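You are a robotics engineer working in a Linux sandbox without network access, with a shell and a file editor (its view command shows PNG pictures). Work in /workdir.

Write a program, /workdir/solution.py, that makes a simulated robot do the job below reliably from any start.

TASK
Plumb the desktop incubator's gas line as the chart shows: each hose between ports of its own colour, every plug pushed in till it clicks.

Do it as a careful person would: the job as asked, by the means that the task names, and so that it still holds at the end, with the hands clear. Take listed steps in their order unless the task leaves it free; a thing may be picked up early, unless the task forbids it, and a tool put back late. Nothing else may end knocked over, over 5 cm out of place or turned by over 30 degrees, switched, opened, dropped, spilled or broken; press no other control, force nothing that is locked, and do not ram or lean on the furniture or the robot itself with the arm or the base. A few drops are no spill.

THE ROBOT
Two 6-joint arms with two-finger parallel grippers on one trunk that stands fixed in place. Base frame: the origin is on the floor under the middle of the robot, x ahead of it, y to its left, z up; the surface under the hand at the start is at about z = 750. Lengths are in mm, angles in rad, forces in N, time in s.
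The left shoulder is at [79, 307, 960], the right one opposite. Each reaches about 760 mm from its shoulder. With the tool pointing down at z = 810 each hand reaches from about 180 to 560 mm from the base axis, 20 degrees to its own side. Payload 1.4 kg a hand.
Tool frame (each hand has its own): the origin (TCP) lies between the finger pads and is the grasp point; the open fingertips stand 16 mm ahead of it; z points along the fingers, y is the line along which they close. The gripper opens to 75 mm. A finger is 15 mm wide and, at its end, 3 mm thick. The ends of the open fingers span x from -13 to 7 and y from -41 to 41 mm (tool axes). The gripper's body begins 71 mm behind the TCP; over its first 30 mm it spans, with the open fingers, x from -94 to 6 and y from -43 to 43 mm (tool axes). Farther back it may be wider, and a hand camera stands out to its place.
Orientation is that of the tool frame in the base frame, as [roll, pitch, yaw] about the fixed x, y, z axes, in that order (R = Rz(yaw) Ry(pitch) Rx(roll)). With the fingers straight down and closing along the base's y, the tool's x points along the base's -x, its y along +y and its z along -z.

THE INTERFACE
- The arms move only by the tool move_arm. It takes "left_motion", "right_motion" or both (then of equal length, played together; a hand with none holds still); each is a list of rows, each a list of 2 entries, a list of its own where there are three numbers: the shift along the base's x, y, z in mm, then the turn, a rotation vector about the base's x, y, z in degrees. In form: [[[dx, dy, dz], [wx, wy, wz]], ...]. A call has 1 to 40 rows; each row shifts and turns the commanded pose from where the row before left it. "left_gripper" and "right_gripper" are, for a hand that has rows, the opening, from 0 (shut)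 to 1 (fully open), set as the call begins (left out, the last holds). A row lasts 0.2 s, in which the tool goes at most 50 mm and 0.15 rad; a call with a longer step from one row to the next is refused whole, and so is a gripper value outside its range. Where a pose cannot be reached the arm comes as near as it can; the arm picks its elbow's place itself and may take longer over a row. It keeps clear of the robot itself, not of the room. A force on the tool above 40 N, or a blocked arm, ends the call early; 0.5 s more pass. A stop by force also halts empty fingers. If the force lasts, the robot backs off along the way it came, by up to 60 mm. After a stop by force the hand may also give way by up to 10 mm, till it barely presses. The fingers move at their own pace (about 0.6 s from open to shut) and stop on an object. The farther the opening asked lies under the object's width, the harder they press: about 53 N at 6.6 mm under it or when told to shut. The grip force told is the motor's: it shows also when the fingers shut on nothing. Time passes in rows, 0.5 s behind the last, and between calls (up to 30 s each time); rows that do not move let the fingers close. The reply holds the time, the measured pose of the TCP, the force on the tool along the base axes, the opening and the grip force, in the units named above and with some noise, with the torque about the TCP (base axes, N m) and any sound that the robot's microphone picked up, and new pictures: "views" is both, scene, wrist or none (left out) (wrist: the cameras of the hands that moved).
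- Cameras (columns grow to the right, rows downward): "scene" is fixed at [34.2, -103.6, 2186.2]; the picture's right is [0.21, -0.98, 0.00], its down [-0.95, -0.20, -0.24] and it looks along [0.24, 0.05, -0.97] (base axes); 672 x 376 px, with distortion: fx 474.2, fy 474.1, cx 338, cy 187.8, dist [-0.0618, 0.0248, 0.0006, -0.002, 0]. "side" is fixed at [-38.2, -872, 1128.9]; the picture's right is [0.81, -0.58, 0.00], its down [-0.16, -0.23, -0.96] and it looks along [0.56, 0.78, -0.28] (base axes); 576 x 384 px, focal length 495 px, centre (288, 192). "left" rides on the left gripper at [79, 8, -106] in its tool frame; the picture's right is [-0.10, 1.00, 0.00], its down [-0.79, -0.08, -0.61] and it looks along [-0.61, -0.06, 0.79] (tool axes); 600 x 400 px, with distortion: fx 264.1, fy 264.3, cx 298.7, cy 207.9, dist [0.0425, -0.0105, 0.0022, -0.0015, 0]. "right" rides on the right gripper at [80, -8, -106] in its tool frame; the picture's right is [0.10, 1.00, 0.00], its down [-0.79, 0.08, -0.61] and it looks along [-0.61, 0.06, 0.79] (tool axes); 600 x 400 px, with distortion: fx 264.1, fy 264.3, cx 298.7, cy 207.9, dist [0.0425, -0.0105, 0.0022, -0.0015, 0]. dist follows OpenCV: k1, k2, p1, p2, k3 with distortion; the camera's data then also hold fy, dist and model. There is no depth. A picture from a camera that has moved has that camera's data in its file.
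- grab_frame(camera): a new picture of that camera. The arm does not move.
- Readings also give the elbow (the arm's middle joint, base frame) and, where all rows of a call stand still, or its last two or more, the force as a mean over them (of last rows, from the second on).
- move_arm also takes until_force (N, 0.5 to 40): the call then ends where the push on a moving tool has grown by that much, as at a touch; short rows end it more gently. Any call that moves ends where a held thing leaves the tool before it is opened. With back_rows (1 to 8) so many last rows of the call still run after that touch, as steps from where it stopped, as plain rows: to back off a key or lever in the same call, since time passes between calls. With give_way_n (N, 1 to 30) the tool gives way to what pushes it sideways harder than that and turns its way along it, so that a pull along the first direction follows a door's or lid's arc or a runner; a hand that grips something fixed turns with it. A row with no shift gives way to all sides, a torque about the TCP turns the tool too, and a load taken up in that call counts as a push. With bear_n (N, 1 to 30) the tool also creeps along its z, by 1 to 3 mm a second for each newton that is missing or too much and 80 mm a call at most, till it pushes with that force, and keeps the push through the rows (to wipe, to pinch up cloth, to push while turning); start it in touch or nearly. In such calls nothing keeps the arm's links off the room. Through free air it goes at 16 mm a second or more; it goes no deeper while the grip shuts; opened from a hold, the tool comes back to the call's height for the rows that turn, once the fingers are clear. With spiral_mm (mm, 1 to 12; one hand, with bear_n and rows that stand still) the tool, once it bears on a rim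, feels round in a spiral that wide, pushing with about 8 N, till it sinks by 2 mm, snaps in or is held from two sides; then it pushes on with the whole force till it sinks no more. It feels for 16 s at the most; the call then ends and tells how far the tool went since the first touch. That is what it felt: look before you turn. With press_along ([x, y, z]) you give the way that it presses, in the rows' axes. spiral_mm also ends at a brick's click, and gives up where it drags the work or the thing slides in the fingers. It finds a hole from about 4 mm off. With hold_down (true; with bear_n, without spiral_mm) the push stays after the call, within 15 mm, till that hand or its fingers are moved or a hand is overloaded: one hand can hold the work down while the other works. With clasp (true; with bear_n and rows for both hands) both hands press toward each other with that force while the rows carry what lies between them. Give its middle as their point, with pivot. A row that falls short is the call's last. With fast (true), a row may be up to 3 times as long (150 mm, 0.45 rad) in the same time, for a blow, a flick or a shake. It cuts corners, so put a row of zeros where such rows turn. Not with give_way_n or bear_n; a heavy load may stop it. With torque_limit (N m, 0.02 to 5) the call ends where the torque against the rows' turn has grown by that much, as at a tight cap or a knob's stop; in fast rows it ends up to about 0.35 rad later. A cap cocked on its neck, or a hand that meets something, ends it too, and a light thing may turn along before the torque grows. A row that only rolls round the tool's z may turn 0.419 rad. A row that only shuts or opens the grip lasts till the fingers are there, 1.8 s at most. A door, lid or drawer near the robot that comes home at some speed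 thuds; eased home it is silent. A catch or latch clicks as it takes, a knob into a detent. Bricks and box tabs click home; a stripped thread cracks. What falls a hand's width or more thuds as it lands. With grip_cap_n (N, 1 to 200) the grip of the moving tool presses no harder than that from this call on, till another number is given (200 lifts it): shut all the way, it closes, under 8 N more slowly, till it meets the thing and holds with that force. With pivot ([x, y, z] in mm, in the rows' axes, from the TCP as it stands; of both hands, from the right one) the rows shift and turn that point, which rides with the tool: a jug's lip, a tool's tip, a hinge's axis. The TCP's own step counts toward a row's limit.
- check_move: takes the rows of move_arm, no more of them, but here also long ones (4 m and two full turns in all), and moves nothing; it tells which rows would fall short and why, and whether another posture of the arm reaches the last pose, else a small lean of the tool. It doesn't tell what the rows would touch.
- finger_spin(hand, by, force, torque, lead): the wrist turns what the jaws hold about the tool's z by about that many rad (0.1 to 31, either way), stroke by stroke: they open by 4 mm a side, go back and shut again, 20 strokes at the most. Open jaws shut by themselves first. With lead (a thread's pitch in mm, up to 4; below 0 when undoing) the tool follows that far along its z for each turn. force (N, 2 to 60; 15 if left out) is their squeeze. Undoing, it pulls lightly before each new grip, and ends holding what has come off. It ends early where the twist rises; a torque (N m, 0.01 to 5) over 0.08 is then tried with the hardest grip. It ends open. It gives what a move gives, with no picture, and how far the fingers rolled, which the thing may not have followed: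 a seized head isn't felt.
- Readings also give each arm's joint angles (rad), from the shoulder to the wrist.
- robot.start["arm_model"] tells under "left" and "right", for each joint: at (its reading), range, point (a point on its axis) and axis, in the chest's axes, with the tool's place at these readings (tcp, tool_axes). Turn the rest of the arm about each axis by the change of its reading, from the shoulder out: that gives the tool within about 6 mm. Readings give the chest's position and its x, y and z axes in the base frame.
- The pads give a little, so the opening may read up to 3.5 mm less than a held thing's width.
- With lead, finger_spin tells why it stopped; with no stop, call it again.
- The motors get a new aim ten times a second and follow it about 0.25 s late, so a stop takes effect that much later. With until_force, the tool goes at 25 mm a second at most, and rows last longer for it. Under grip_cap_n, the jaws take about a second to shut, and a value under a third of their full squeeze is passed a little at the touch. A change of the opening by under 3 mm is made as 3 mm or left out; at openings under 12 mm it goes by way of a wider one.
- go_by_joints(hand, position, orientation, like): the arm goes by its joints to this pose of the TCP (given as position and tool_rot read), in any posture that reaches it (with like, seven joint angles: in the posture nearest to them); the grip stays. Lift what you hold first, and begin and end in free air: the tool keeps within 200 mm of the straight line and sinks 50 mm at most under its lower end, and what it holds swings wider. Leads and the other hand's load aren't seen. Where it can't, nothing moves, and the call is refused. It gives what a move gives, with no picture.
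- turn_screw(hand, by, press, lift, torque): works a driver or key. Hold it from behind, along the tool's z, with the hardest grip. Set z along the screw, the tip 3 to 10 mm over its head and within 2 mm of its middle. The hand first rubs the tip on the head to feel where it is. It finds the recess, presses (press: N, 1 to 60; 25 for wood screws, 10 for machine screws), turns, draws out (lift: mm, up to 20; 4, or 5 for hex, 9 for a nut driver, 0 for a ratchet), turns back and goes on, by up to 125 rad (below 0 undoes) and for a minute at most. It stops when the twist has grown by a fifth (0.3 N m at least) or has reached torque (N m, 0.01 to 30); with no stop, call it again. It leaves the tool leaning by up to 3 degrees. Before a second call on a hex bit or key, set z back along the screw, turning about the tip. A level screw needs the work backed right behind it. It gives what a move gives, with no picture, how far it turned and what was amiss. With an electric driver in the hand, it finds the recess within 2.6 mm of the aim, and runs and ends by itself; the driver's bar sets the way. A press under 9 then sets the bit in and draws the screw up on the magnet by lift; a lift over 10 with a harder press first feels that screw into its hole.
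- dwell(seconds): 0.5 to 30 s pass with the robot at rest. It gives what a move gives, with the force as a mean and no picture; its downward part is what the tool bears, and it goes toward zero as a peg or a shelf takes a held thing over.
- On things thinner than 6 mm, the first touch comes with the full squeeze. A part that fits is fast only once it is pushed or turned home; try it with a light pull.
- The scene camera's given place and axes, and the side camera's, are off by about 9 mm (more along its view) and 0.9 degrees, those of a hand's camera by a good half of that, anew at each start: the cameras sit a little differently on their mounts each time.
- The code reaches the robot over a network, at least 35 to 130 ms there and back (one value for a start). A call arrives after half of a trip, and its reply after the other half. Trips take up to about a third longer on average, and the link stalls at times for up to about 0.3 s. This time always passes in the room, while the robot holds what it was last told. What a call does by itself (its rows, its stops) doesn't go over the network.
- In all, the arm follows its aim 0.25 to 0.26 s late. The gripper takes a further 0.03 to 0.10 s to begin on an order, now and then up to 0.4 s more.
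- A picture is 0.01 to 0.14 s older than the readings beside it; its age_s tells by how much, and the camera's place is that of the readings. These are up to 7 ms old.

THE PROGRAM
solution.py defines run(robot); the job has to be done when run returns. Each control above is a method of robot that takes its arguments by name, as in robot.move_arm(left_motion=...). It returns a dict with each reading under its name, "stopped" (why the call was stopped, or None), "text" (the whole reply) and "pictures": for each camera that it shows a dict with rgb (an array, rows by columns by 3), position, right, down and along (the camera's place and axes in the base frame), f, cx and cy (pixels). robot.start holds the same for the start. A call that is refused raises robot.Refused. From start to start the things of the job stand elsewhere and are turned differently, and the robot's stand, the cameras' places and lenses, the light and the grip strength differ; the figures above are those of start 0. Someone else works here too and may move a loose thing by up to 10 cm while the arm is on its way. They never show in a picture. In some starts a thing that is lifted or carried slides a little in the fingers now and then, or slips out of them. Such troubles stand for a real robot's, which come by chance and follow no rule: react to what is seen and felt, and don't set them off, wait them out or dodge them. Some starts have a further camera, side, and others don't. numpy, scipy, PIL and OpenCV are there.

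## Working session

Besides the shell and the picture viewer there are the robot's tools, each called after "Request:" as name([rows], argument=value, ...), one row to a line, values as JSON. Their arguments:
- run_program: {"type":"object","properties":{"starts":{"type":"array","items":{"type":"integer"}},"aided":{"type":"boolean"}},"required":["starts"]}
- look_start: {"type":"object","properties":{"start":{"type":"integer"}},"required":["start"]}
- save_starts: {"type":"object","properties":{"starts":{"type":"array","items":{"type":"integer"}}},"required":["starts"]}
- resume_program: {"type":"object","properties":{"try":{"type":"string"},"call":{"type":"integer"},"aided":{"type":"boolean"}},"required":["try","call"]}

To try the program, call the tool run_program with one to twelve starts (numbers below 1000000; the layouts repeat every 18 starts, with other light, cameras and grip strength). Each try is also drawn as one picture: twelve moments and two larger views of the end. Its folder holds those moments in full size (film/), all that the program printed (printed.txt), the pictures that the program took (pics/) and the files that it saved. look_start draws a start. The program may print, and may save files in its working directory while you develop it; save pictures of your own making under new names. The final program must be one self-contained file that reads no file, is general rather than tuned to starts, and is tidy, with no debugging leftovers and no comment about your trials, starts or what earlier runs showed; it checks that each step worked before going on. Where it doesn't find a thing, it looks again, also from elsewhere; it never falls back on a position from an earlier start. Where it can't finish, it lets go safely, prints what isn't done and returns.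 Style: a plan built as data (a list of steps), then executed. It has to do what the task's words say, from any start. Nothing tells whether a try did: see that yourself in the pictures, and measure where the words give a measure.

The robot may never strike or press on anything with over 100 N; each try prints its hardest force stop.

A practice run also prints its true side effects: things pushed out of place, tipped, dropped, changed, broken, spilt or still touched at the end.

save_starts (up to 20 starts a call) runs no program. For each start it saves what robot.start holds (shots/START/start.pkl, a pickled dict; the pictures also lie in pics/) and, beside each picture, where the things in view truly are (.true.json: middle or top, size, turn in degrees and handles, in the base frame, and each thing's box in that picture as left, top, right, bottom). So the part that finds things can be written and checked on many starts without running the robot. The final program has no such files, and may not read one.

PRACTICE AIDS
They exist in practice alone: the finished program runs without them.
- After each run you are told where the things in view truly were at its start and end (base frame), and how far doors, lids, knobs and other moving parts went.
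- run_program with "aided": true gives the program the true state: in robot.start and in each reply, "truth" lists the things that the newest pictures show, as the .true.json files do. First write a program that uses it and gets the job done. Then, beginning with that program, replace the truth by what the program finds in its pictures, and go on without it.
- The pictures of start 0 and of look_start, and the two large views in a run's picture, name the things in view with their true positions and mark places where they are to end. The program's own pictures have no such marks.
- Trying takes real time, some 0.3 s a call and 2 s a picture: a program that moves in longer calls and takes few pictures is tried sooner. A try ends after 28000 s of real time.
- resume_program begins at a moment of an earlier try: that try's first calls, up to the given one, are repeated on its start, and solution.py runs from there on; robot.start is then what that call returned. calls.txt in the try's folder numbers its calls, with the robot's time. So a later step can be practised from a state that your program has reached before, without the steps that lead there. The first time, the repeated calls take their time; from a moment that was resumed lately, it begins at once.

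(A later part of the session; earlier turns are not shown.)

```bash
cd /workdir && ls && wc -l src/*.py && cat build.sh && ls runs | tail -30
```

```text
__pycache__
align.py
allsc.py
b2.py
b3.py
b4.py
b5.py
b6.py
b7.py
ba.py
bk.py
bk2.py
body.py
build.sh
cz.py
drift.py
dry.py
e1.py
e10.py
e11.py
e12.py
e13.py
e14.py
e15.py
e16.py
e2.py
e3.py
e3base.py
e4.py
e5.py
e6.py
e7.py
e8.py
e9.py
ed.py
eg.py
er.py
exp_base.py
fake.py
fitk.py
fitk2.py
geo.py
hp.py
hp2.py
hp3.py
hv.py
kin.py
lag.py
nn.py
ov.py
pg.py
pics
r2.py
reach.py
rect.py
replay.py
rod.py
runs
sc.py
sfm.py
shots
solution.py
sp.py
src
st8.py
st9.py
start0
t1.py
t2.py
t3.py
t4.py
t5.py
t6.py
t7.py
t8.py
tips.py
tmp
tools_view.py
tr1.py
tt.py
u.py
   96 src/a_motion.py
  381 src/b_view.py
  146 src/c_plugs.py
  208 src/c_scene.py
  150 src/d_arm.py
   35 src/dev.py
  274 src/e_plan.py
  279 src/f_job.py
 1569 total
#!/bin/sh
cd /workdir && cat src/a_motion.py src/b_view.py src/c_plugs.py src/c_scene.py src/d_arm.py src/e_plan.py src/f_job.py src/dev.py > solution.py && python3 -m py_compile solution.py
019_start1
019_start3
019_start7
020_start0
020_start1
020_start10
020_start11
020_start15
020_start16
020_start3
020_start5
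021_start0
022_start0
022_start11
023_start12
023_start15
023_start2
023_start4
023_start6
023_start7
023_start8
023_start9
024_start18
024_start19
024_start25
024_start29
024_start31
024_start32
024_start34
024_start35
```

```bash
cd /workdir && cat src/e_plan.py
```

```text
# ---------------------------------------------------------------- planning

LEAN = np.radians(32)                   # keeps the gripper off the devices and its camera off the table
FINGERTIP = np.array([6, 0, 16.0])      # tool frame
CARRY_HEIGHT, CARRY_ROOM = 838.0, 75.0  # things are carried this high, and this far before the devices


@dataclass
class Grasp:
    """A way to take a hose by its first plug or, where that is covered, by a link behind it."""
    arm: Arm
    hose: Hose
    spot: np.ndarray    # where the fingertips meet the table
    heading: float      # of what is held
    lean: float = LEAN
    flip: float = 0.0
    gap: float = 31.0
    link: int = 0

    @staticmethod
    def of(arm, hose, link=0, **manner):
        held = hose.nodes[[link, link + 1] if link else [0, 2]]
        heading = np.angle(held[0] - held[1])
        return Grasp(arm, hose, raised(held.mean(), TABLE) - 1.5 * along(heading), heading, link=link, **manner)

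    @property
    def frame(self):
        return tool(self.heading + self.flip, self.lean)

    @property
    def held(self):
        return [self.link, self.link + 1] if self.link else [0, 1, 2]

    @property
    def retreat(self):
        """How far it is first drawn back, from under whatever lies across the plug."""
        return 45.0 if self.link else 18.0

    @property
    def room(self):
        """How far before the devices it is carried."""
        return min(CARRY_ROOM + LINK * self.link, 180.0)

    def to(self, place, heading):
        """The same hold with the plug at another place."""
        behind = 1.5 + LINK * max(0, self.link - 0.5)
        return replace(self, spot=raised(place, TABLE) - behind * along(heading), heading=heading)

    def clearance(self, balls):
        """How far these balls stay from the fingers' ends and the space between them."""
        x, y, z = ((balls[:, :3] - self.spot) @ self.frame + FINGERTIP).T
        up = np.maximum(0, FINGERTIP[2] - z)
        outside = np.max([x - 8, -0.8 * (x + 4 + 0.7 * up), np.abs(y) - self.gap / 2 - 4 - 0.1 * up, z - 18], 0)
        return np.min(outside - balls[:, 3], initial=99)

    def own_balls(self):
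        return self.hose.balls((self.link - 1.5, self.link + 4) if self.link else (0, 6))


@dataclass
class Route:
    """A way to seat a hose's loose plugs, the first one carried by way of a detour to the side."""
    grasps: list
    detour: float = 0.0
    cost: float = 0.0
    rubbed: np.ndarray | None = None


def hand_points(gap):
    """Points on the outside of the fingers, the gripper's body and its camera; tool frame."""
    z = np.arange(16, -72, -8.0)
    back, front, thick = 8 + 0 * z, np.interp(z, [-71, 16], [-65, -4]), np.interp(z, [-55, 16], [25, 4])
    half = np.vstack([np.c_[back, gap / 2 + thick, z], np.c_[back, gap / 2 + 0 * z, z], np.c_[front, gap / 2 + 2 + 0 * z, z],
                      np.mgrid[-94:7:20, 43:44, -101:-70:30].reshape(3, -1).T,
                      np.mgrid[60:101:10, 0:31:10, -125:-94:15].reshape(3, -1).T])
    return np.vstack([half, half * [1, -1, 1]])


def crowding(clearance):
    """From 0 to 1: how likely a foreseen grasp with this clearance is to be barred."""
    return np.clip((14 - clearance) / 20, 0, 1)


class Planner:
    """Plans from one look over the table. Costs count the extra moves that are to be expected."""

    def __init__(self, hoses, calibration, arms, setbacks):
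        self.hoses, self.calibration, self.arms, self.setbacks = hoses, calibration, arms, setbacks
        self.serves = cache(self.serves)

    def reaches(self, arm, position, frame, margin=-np.inf):
        """Whether an arm can take a pose, with its hand this far off the robot's body."""
        q = arm.chain.inverse(position, frame, arm.chain.rest)
        return (q is not None and np.all((q > arm.chain.limits[:, 0] + 0.12) & (q < arm.chain.limits[:, 1] - 0.12))
                and arm.sign * position[1] > -90 and arm.sign * q[0] > -1.0 and arm.chain.clearance(q - arm.errors(q)) > margin)

    def serves(self, arm, port):
        return self.reaches(arm, self.calibration.port(port) - 25 * X + 8 * Z, tool(self.calibration.heading, LEAN))

    def fits(self, grasp):
        """Whether the arm gets there with the hand clear of the devices and the seated plugs."""
        points = grasp.spot + (hand_points(grasp.gap) - FINGERTIP) @ grasp.frame.T
        if np.any(self.calibration.room(points) < np.interp(points[:, 2], [830, 840, 890, 900], [6, -16, -16, -70])):
            return False
        rods = [np.linspace(self.calibration.port(port), self.calibration.port(port) - 50 * X, 12) for port in self.calibration.plugged]
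        if rods and spatial.distance.cdist(points, np.vstack(rods)).min() < 14:
            return False
        position = grasp.spot - grasp.frame @ FINGERTIP
        return all(self.reaches(grasp.arm, position - back, grasp.frame, margin) for back, margin in (
            (0, 18), (35 * grasp.frame[:, 2], 12), (70 * grasp.frame[:, 2], -25), (grasp.retreat * along(grasp.heading) - 70 * Z, -60)))

    def slack(self, grasp):
        """Whether a hose that is seated at its far end is long enough for this hold, and for the carry to it."""
        behind = grasp.spot - 1.5 * LINK * along(grasp.heading)
        places = np.array([behind, behind - X * max(0, grasp.room - self.calibration.room(grasp.spot))])
        return not grasp.hose.seats or np.hypot(np.abs(flat(places) - grasp.hose.nodes[19]).max(), 45) < 0.85 * LINK * (17 - grasp.link)

    def others(self, hose):
        return np.vstack([np.zeros((0, 4))] + [other.balls() for other in self.hoses if set(other.ports) != set(hose.ports)])

    def tried(self, kind, spot):
        """How often this was tried in vain at about this spot."""
        return sum(kind == other and np.linalg.norm(spot - place) < 15 for other, place in self.setbacks)

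    def risk(self, grasp):
        """The cost of making a grasp now."""
        clearance = grasp.clearance(np.vstack([self.others(grasp.hose), grasp.own_balls()]))
        return (np.clip((5 - clearance) / 5, 0, 3) + 0.15 * (20 < grasp.gap < 30) + 0.1 * (grasp.lean != LEAN)
                + 0.4 * self.tried(("take", grasp.lean, grasp.gap), grasp.spot))

    def seating_grasp(self, hose):
        """The grasp with which an arm can seat the first plug, and 0; failing that, any arm's, and 1."""
        leftward = hose.nodes[1].imag + self.calibration.port(hose.ports[0])[1]
        grasps = [Grasp.of(arm, hose) for arm in sorted(self.arms.values(), key=lambda arm: -arm.sign * leftward)]
        return next(((grasp, 0) for grasp in grasps if self.serves(grasp.arm, hose.ports[0]) and self.fits(grasp)), (grasps[0], 1))

    def stages(self, grasp):
        """The start of a carry, for Hose.drag."""
        back = grasp.spot - grasp.retreat * along(grasp.heading)
        over = back - X * max(0, grasp.room - self.calibration.room(back))
        return [(flat(back), 0, 0.1), (flat(over), 0, 1)]

    def seated(self, grasp, detours):
        """The hose, for each detour, with its first plug seated; and where it rubbed on the way."""
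        plug = seated_plug(self.calibration, grasp.hose.ports[0])
        place, swing = flat(plug.place) + 0 * detours, wrap(plug.heading - grasp.heading)
        stages = [(place - 55 + 1j * detours, swing, 1), (place - 55, swing, 1), (place - 35, swing, SEATED_LIFT), (place, swing, SEATED_LIFT)]
        hoses, rubbed = grasp.hose.drag(grasp.held, self.stages(grasp) + stages, self.calibration)
        return [replace(hose, plugs=(plug, hose.plugs[1])) for hose in hoses], rubbed

    def arch(self, line):
        """The hose as it will hang between a line's ports."""
        plugs = [seated_plug(self.calibration, port) for port in line]
        heading = plugs[0].heading + np.pi + np.cumsum(np.r_[0, REST_BEND])
        nodes = flat(plugs[0].place) + LINK * np.cumsum(np.r_[np.exp(1j * plugs[0].heading), np.exp(1j * heading)])
        hose = Hose((plugs[0], replace(plugs[1], port=None)), nodes, line).reversed()
        return self.seated(Grasp.of(None, hose), np.zeros(1))[0][0]

    def astray(self, hose):
        """The cost of a hose's lying looped, or near the table's edges."""
        inside = self.calibration.inside(raised(hose.nodes, 0))
        return 0.8 * hose.looped + max(0, 10 - inside.min()) / 30 + max(0, 35 - inside[[1, -2]].min()) / 15

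    def routes(self, hose):
        routes = []
        for end in (hose, hose.reversed()):
            if end.plugs[0].port is None:
                first, cost = self.seating_grasp(end)
                cost = max(cost, end.plugs[0].score < LIKELY, min(1, self.risk(first))) + 0.3 * self.tried("seat", self.calibration.port(end.ports[0]))
                if end.seats:
                    return [Route([first], cost=cost)]
                stand = self.calibration.port(end.ports[0]) - CARRY_ROOM * X
                detours = np.array([0.0] + [aside for aside in (-100, -50, 50, 100) if self.reaches(
                    first.arm, np.r_[stand[0], stand[1] + aside, CARRY_HEIGHT], tool(0, LEAN))])
                for detour, after, rubbed in zip(detours, *self.seated(first, detours)):
                    second, barred = self.seating_grasp(after.reversed())
                    extra = max(barred, crowding(second.clearance(second.own_balls()))) + self.astray(after) + abs(detour) / 500
                    routes.append(Route([first, second], detour, cost + extra, rubbed))
        return routes

    def order(self):
        """A route for each hose that is left, in the order in which they least get in each other's way."""
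        left = [hose for hose in self.hoses if len(hose.seats) < 2]
        done = np.vstack([np.zeros((0, 4))] + [hose.balls() for hose in self.hoses if hose not in left])
        shapes = {hose: (hose.balls(), self.arch(tuple(sorted(hose.ports))).balls()) for hose in left}
        rated = {hose: [] for hose in left}
        for hose in left:
            for route in self.routes(hose):
                clash = {}
                for other in set(left) - {hose}:
                    before = sum(crowding(grasp.clearance(shapes[other][0])) for grasp in route.grasps[1:]) + 0.8 * len(other.seats)
                    if route.rubbed is not None:
                        before += 0.5 * crowding(np.abs(route.rubbed[:, None] - other.nodes).min() - 12)
                    clash[other] = before, sum(crowding(grasp.clearance(shapes[other][1])) for grasp in route.grasps)
                rated[hose].append((route, route.cost + sum(crowding(grasp.clearance(done)) for grasp in route.grasps[1:]), clash))

        @cache
        def best(rest):
            options = []
            for hose in rest:
                later, routes = best(tuple(other for other in rest if other is not hose))
                for route, cost, clash in rated[hose]:
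                    cost += sum(costs[other not in rest] for other, costs in clash.items())
                    options.append((cost + 0.97 * later, [replace(route, cost=cost)] + routes))
            return min(options, key=lambda option: option[0], default=(0, []))

        return best(tuple(left))[1]

    def seat(self, route):
        """Steps that seat a route's first plug, with their cost; or None."""
        grasp, barred = self.seating_grasp(route.grasps[0].hose)
        if not barred and grasp.hose.plugs[0].score >= LIKELY:
            grasp = min((replace(grasp, gap=gap) for gap in (31.0, 26.0)), key=self.risk)
            return self.risk(grasp), [("take", grasp), ("seat", grasp.hose.ports[0], route.detour)]
        return None

    def lays(self, grasp):
        """The best place to lay the held plug for seating it from there: (cost, grasp), or None."""
        hose, others = grasp.hose, self.others(grasp.hose)
        port = self.calibration.port(hose.ports[0])
        low, high = sorted([port[1], hose.nodes[1].imag])
        poses = [(flat(self.calibration.face(y, 0)) - room, heading) for y in np.arange(low - 100, high + 101, 14)
                 for room in (60, 85, 115, 150) for heading in (-0.6, -0.3, 0, 0.3, 0.6) if grasp.arm.sign * y > -90]
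        poses = [pose for pose in poses if self.slack(grasp.to(*pose)) and Grasp.of(None, hose).to(*pose).clearance(others) > 3
                 and grasp.to(*pose).clearance(others) > (-9 if grasp.link else 0)]
        poses = [poses[k] for k in np.random.default_rng(len(self.setbacks)).permutation(len(poses))[:150]]
        poses = [pose for pose in poses if self.fits(grasp.to(*pose))]
        if not poses:
            return None
        targets = [grasp.to(*pose) for pose in poses]
        place = np.array([flat(target.spot + 1.5 * along(target.heading)) for target in targets])
        swing = wrap(np.array([target.heading for target in targets]) - grasp.heading)
        over = place - np.maximum(0, grasp.room - self.calibration.room(raised(place, 0)))
        outcomes, _ = hose.drag(grasp.held, self.stages(grasp) + [(over, swing, 1), (place, swing, 0)], self.calibration)
        options = []
        for (aim, _), target, laid in zip(poses, targets, outcomes):
            plug = Grasp.of(None, laid)
            cost = (2 * crowding(plug.clearance(np.vstack([others, plug.own_balls()])) - 4) + self.astray(laid)
                    + abs(laid.nodes[1] - aim) / 60 + abs(laid.nodes[1] - flat(port) + 80) / 400 + abs(plug.heading) / 4
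                    + 0.5 * self.tried("lay", target.spot))
            options.append((cost, target, laid))
        options = sorted(options, key=lambda option: option[0])[:40]
        return min(((cost + 1.5 * self.seating_grasp(laid)[1], target) for cost, target, laid in options), key=lambda option: option[0])

    def shift(self, route):
        """Steps that lay a route's first plug somewhere better, with their cost; or None."""
        hose, options = route.grasps[0].hose, []
        manners = [dict(link=0, lean=lean, gap=gap) for lean in (LEAN, LEAN / 2, 0.0) for gap in (31.0, 26.0)] * int(hose.plugs[0].score >= LIKELY)
        manners += [dict(link=link, lean=lean, gap=20.0) for lean in (LEAN, 0.0) for link in range(3, 10)]
        for arm in self.arms.values():
            grasps = [Grasp.of(arm, hose, flip=flip, **manner) for manner in manners for flip in (0.0, np.pi)]
            rated = sorted(((self.risk(grasp) + 0.06 * grasp.link + 0.05 * bool(grasp.flip), grasp) for grasp in grasps), key=lambda entry: entry[0])
            for risk, grasp in [entry for entry in rated if self.fits(entry[1])][:2]:
                found = self.lays(grasp)
                if found:
                    options.append((0.45 + risk + 0.3 * found[0], [("take", grasp), ("lay", found[1])]))
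        return min(options, key=lambda option: option[0], default=None)

    def steps(self):
        """The next steps, as data: take a plug, then seat it or lay it elsewhere."""
        options, routes = [], self.order()
        note("   order", " ".join(f"{r.grasps[0].hose.ports[0]}{'%+d' % r.detour * bool(r.detour)}:{r.cost:.1f}" for r in routes))
        for rank, route in enumerate(routes):
            if any(cost < 0.5 + 0.8 * rank for cost, _ in options):
                break
            found = [self.seat(route)]
            if not found[0] or found[0][0] > 0.5:
                found.append(self.shift(route))
            failures = self.tried("seat", self.calibration.port(route.grasps[0].hose.ports[0]))
            options += [(cost + 0.8 * rank + 0.7 * failures, steps) for cost, steps in filter(None, found)]
        note("   costs", [(steps[1][0], round(float(cost), 2)) for cost, steps in options])
        return min(options, key=lambda option: option[0], default=(0, []))[1]
```

```bash
cd /workdir && cat src/f_job.py src/dev.py
```

```text
# ---------------------------------------------------------------- the job

# Poses to look from, for the left hand and mirrored for the right: x, y, z, heading and lean in degrees.
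SURVEY = [(290, 420, 980, 0, 0), (290, 250, 980, 0, 0), (290, 80, 980, 0, 0),
          (420, 150, 900, 20, 35), (430, 130, 920, 0, 35), (430, 350, 920, -25, 35)]
STATIONS = {"left": [(275, 70), (380, 210), (275, 350), (370, 490)],
            "right": [(350, -70), (275, -210), (380, -350), (275, -490)]}
ABOVE = 965.0
EMPTY = 0.65                                        # shut fingers read less than this on nothing
OFFERS = [(0, 1), (0, 4), (-2.5, 0), (2.5, 1), (1, 8)]     # tries at a port: mm higher, degrees nose up
PUSHES = (26, 31, 36)                               # N


class Failed(Exception):
    pass


class Job:
    def __init__(self, robot):
        self.robot = robot
        self.calibration = Calibration({side: Chain(robot.start, side) for side in STATIONS})
        self.arms, self.busy, self.planner = {}, None, None
        self.grasp = self.tip = self.axis = None    # what is held, and the plug's tip and axis in the tool frame
        for side in STATIONS:
            self.arms[side] = Arm(robot, side, self.calibration, self.arms)
        self.setbacks, self.trail = [], []

    def heard(self, sound):
        """How often a sound has been heard: a plug goes in with a snap, and comes out with a pop."""
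        return sum(arm.sounds.count(sound) for arm in self.arms.values())

    def hover(self, arm, x, y, **options):
        """Brings an empty hand to a place high over the table."""
        arm.go((np.array([x, y, ABOVE]), tool(0, 0)), **options)

    def park(self, arm):
        x, y = STATIONS[arm.side][-1]
        if abs(arm.pose()[0][1] - y) > 30 or arm.pose()[0][2] < ABOVE - 30:
            self.hover(arm, x, y)

    def use(self, arm):
        if self.busy not in (None, arm):
            self.park(self.busy)
        self.busy = arm

    def survey(self):
        views = []
        for arm in self.arms.values():
            self.park(arm)
        for arm in self.arms.values():
            self.use(arm)
            taken = []
            for x, y, z, heading, lean in SURVEY:
                arm.go((np.array([x, arm.sign * y, z], float), tool(arm.sign * np.radians(heading), np.radians(lean))), views="wrist")
                taken.append(arm.view())
            self.calibration.add_fingertips(taken)
            for k in (4, 3, 5, 2, 1, 0):
                self.calibration.register(taken[k])
            views += taken
        groups = []
        for view in views:
            self.calibration.pose(view)
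        for view, plug in Scene(views, self.calibration).sightings:
            if plug.score > 0.82:
                near = [g for g in groups if g[0][1].colour == plug.colour and abs(g[0][1].heading - plug.heading) < 0.25
                        and np.linalg.norm(np.mean([p.place for _, p in g], 0) - plug.place) < 25]
                if not near:
                    groups.append([(view, plug)])
                elif len(near) == 1:
                    near[0].append((view, plug))
        for group in groups:
            if 1 < len(group) == len({view for view, _ in group}):
                self.calibration.add_mark([(view, plug.place) for view, plug in group])
        self.calibration.solve(4)
        for view in views:
            self.calibration.pose(view)
        self.calibration.find_edges(views)
        for view in views:
            view.rgb = view.free = None
        note("survey", len(groups), self.calibration.state[:3], self.calibration.edges)

    def scan(self):
        """Looks over the table; returns the hoses."""
        views = []
        for arm in sorted(self.arms.values(), key=lambda arm: arm is not self.busy):
            for x, y in STATIONS[arm.side][::1 if arm is self.busy else -1]:
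                self.use(arm)
                self.hover(arm, x, y, grip=0.0, views="wrist")
                views.append(arm.look())
                arm.anchor()
        scene = Scene(views, self.calibration)
        for port in list(self.calibration.plugged):
            scene.shown[port] = round(float(scene.plug_shown(port)), 2)
            if scene.plug_shown(port) < (0.9 if self.heard("pop") else 0.6):
                note("LOST", PORTS[port])
                self.calibration.plugged.remove(port)
        KEEP.append((len(LOG), [(v.index, v.side, v.place, v.axes) for v in views], self.calibration.state.copy(), set(self.calibration.plugged), list(self.setbacks), self.calibration.edges))
        hoses = [hose for colour in COLOURS for hose in scene.hoses(colour)]
        note("   hoses", scene.costs, min([v for v in scene.shown.values() if v is not None], default=None))
        return hoses

    def touch_down(self, grasp):
        """Sets the fingertips on the table at the grasp's spot; returns how far they missed it."""
        bias = np.zeros(3)
        for _ in range(3):
            miss = grasp.arm.land(FINGERTIP, grasp.spot + bias, grasp.frame, 24 * grasp.frame[:, 2], -2.5 * Z) - grasp.spot
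            local = turn(-Z * grasp.heading) @ miss
            note("  down", local)
            if abs(local[0]) < (7.5 if grasp.link else 2.5) and abs(local[1]) < 3.5:
                break
            bias[:2] -= 0.7 * miss[:2]
        return local

    def take(self, grasp):
        arm, plug = grasp.arm, grasp.hose.plugs[0]
        note("TAKE", plug.colour, arm.side, plug.place[:2], round(np.degrees(plug.heading)), f"link {grasp.link}" * bool(grasp.link), "flip" * bool(grasp.flip), "lean", round(np.degrees(grasp.lean)), "gap", grasp.gap, "t", arm.reply["t"])
        self.use(arm)
        self.setbacks.append((("take", grasp.lean, grasp.gap), grasp.spot))
        frame = grasp.frame
        near = grasp.spot - frame @ (FINGERTIP + 62 * Z)
        arm.go((self.over(near, 900, 80), frame), (near, frame), grip=grasp.gap / 75, views="wrist")
        view, dip = arm.look(), 0.0
        if not grasp.link:
            seen = refit_plug(view, plug)
            note("  pre", turn(-Z * plug.heading) @ (seen.place - plug.place), round(np.degrees(seen.heading - plug.heading)), f"{round(seen.score, 2)}" + f"/dip{round(np.degrees(seen.dip))}" * bool(seen.dip))
            if seen.score < 0.45:
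                raise Failed("the plug is no longer where it was")
            if seen.score > SURE:
                moved, dip = grasp.to(flat(seen.place), seen.heading), seen.dip * (grasp.lean == LEAN and not grasp.flip)
                grasp = next(filter(self.planner.fits, [replace(moved, lean=grasp.lean - dip), moved]), grasp.to(flat(seen.place), grasp.heading))
        miss = self.touch_down(grasp)
        if miss[2] > 3.5 or np.linalg.norm(miss[:2]) > (10 if grasp.link else 6):
            raise Failed("something is in the fingers' way")
        arm.grip(0)
        note("  gap", arm.gap)
        position, frame = arm.pose()
        level = frame.T @ along(grasp.heading) * [1, 0, 1]
        level /= np.linalg.norm(level)
        self.axis = turn(Y * dip) @ level
        self.tip = FINGERTIP + np.cross(level, Y) * (plug_height(dip) - TABLE) + level * (1.5 - miss[0]) + PLUG_TIP * self.axis
        self.grasp, self.trail = grasp, []
        self.check_hold()

    def check_hold(self):
        low, high = (EMPTY, 8) if self.grasp.link else (12.5, 17)
        if not low < self.grasp.arm.gap < high:
            self.trail = self.trail if self.grasp.arm.gap > EMPTY else []
            raise Failed("the fingers do not hold what they should")

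    def over(self, point, height, room):
        """A place at this height over a point, or behind it where that is too near the devices."""
        return np.r_[point[0] - max(0, room - self.calibration.room(point)), point[1], height]

    def carry(self, goal, goal_frame, detour=0.0, **options):
        """Draws what is held back from under whatever lies on it and lifts it over the hoses to a pose."""
        grasp = self.grasp
        position, frame = grasp.arm.pose()
        back, near = position - grasp.retreat * along(grasp.heading) + 8 * Z, self.over(goal, CARRY_HEIGHT, grasp.room)
        path = [(back, frame), (self.over(back, CARRY_HEIGHT, grasp.room), frame), (near + detour * Y, goal_frame),
                (near, goal_frame), (goal, goal_frame)]
        self.trail = [(position + 8 * Z, frame), path[1], path[3], path[4]]
        grasp.arm.go(*path, step=20, **options)
        self.check_hold()
        if np.linalg.norm(grasp.arm.pose()[0] - goal) > 20:
            raise Failed("the hose holds the hand back")

    def lay(self, grasp):
        note("LAY", (grasp.spot + LINK * max(0, grasp.link - 0.5) * along(grasp.heading))[:2], round(np.degrees(grasp.heading)))
        self.setbacks.append(("lay", grasp.spot))
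        self.carry(grasp.spot - grasp.frame @ FINGERTIP + 22 * Z, grasp.frame)
        grasp.arm.land(FINGERTIP, grasp.spot + 2 * Z * bool(grasp.link), grasp.frame, -16 * Z, -1.0 * Z)
        self.let_go(grasp.arm)

    def let_go(self, arm):
        """Opens the fingers, takes the hand up and away, and makes sure that nothing came along."""
        self.grasp = None
        position, frame = arm.pose()
        near = position - 60 * frame[:, 2]
        for opening in (0.42, 0.7, 1.0):
            arm.grip(opening)
            arm.go((near, frame), (self.over(near, 895, 80), frame), step=15)
            arm.grip(0)
            if arm.gap < EMPTY:
                return
            note("  STUCK", arm.gap)
            arm.go((position - 20 * frame[:, 2], frame), step=15)
        arm.grip(1.0)
        arm.go((near, frame), (self.over(near, 895, 80), frame), step=15)

    def sight(self, arm, learn):
        """Looks at the held plug before its port; returns the lean at which it points straight at it."""
        view = arm.look(learn)
        tip, axis, score = held_plug(view, self.calibration.mount(view), self.tip - PLUG_TIP * self.axis, self.axis)
        view.rgb = view.free = None
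        note("  stand", len(view.seen), arm.gap, tool(0, LEAN) @ (tip - self.tip), "lean", round(np.degrees(np.arctan2(axis[2], -axis[0]))), round(score, 2))
        if score > 1.1:
            self.tip, self.axis = tip, axis
        lean = np.arctan2(self.axis[2], -self.axis[0])
        if not -0.15 < lean - LEAN < 0.36:
            raise Failed("the plug has turned in the fingers")
        return lean

    def offer(self, arm, goal, frame):
        """Brings the plug's tip into touch with its port."""
        ahead, bias = along(self.calibration.heading), np.zeros(3)
        for _ in range(3):
            miss = arm.land(self.tip, goal + bias, frame, 12 * ahead, 2.5 * ahead) - goal
            note("  land", miss)
            short, miss = -miss @ ahead, miss - ahead * (miss @ ahead)
            self.check_hold()
            if short > 12 or np.linalg.norm(miss) > 14:
                raise Failed("the hose holds the hand back")
            if np.linalg.norm(miss) < 1.5 + 0.7 * (short < -2.5):
                break
            bias -= 0.6 * miss

    def push(self, arm, frame, peak):
        """Pushes the plug along its port, and eases off again."""
        ahead = along(self.calibration.heading)
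        before, q = (arm.joints(arm.pose()[0] + depth * ahead, frame) for depth in (0, 4))
        lag, spring = FRICTION * np.clip((q - before) / 0.004, -1, 1), arm.spring(q, self.tip, ahead - 0.1 * Z)
        reply = arm.follow([q + lag + force * spring for force in (4, 8, 12, 16, peak, peak, 12, 2)] + [q], fast=True)
        position, frame = arm.pose()
        note("  push", peak, reply.get("heard"), bool(reply["stopped"]), position + frame @ self.tip - self.goal)

    def seat(self, port, detour):
        note("SEAT", PORTS[port], "%+d" % detour * bool(detour))
        self.setbacks.append(("seat", self.calibration.port(port)))
        arm, heading, clicks = self.grasp.arm, self.calibration.heading, self.heard("snap")
        frame = tool(heading, LEAN)
        stand = self.calibration.port(port) - 22 * along(heading)
        self.carry(stand - frame @ self.tip, frame, detour, views="wrist")
        for attempt, (up, tilt) in enumerate(OFFERS):
            if attempt:
                arm.go((stand - frame @ self.tip, frame), step=8, views="wrist")
            frame = tool(heading, self.sight(arm, learn=not attempt) + np.radians(tilt))
            self.goal = self.calibration.port(port)
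            self.offer(arm, self.calibration.port(port) + up * Z, frame)
            for peak in PUSHES:
                if self.heard("snap") == clicks:
                    self.push(arm, frame, peak)
            if self.heard("snap") > clicks:
                self.calibration.plugged.add(port)
                self.setbacks.clear()
                return self.let_go(arm)
        raise Failed("the plug did not click")

    def recover(self):
        """Takes what the hand holds back the way it came, and lets go."""
        if self.grasp and self.trail:
            self.busy.go(*self.trail[::-1], step=20)
        self.let_go(self.busy)

    def plumb(self):
        for _ in range(ROUNDS):
            hoses = self.scan()
            if len(self.calibration.plugged) == len(PORTS):
                break
            self.planner = Planner(hoses, self.calibration, self.arms, self.setbacks)
            try:
                for action, *arguments in self.planner.steps():
                    getattr(self, action)(*arguments)
            except (Failed, Unreachable) as error:
                note("FAILED", repr(error))
                self.recover()


ROUNDS = 40


def run(robot):
    job = Job(robot)
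    for action in (job.survey, job.plumb):
        action()
    for arm in job.arms.values():
        job.park(arm)
    print("open:", [name for port, name in enumerate(PORTS) if port not in job.calibration.plugged])


# ---- development only
import pickle as _pickle, traceback as _tb, time as _time, resource as _res, os as _os
cv2.setNumThreads(1)
np.set_printoptions(precision=1, suppress=True, linewidth=170)
LOG, NOTES, KEEP = [], [], []
def note(*a):
    NOTES.append(f"[{len(LOG)-1}] " + " ".join(str(x) for x in a))
_view = Arm.view
def _indexed(self):
    v = _view(self); v.index = len(LOG) - 1; return v
Arm.view = _indexed
def _slim(d):
    return {**d, 'pictures': {n: {k: v for k, v in p.items() if k != 'rgb'} for n, p in (d.get('pictures') or {}).items()}}
class _Spy:
    def __init__(s, r): s._r = r; s.start = r.start; s.Refused = r.Refused; LOG.append(dict(call='start', d=_slim(r.start)))
    def __getattr__(s, n):
        def f(**k):
            d = getattr(s._r, n)(**k); LOG.append(dict(call=n, k=k, d=_slim(d)))
            if d.get('stopped') and not k.get('fast'): note('STOP', d['stopped'][:90])
            if 'out of reach' in d.get('text', ''): note('SHORT', d['text'][d['text'].index('out of reach') + 48:][:70])
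            if d.get('heard') not in (None, 'snap'): note('HEARD', d['heard'])
            return d
        return f
_run = run
def run(robot):
    t0 = _time.time()
    try: _run(_Spy(robot))
    except Exception: print(_tb.format_exc()[-700:])
    finally:
        open('notes.txt', 'w').write("\n".join(NOTES) + "\n")
        _pickle.dump(LOG, open('log.pkl', 'wb'))
        _pickle.dump(KEEP, open('keep.pkl', 'wb'))
        print('real', round(_time.time() - t0), 'cpu', round(_time.process_time()), 'MB', _res.getrusage(0).ru_maxrss // 1024)
```

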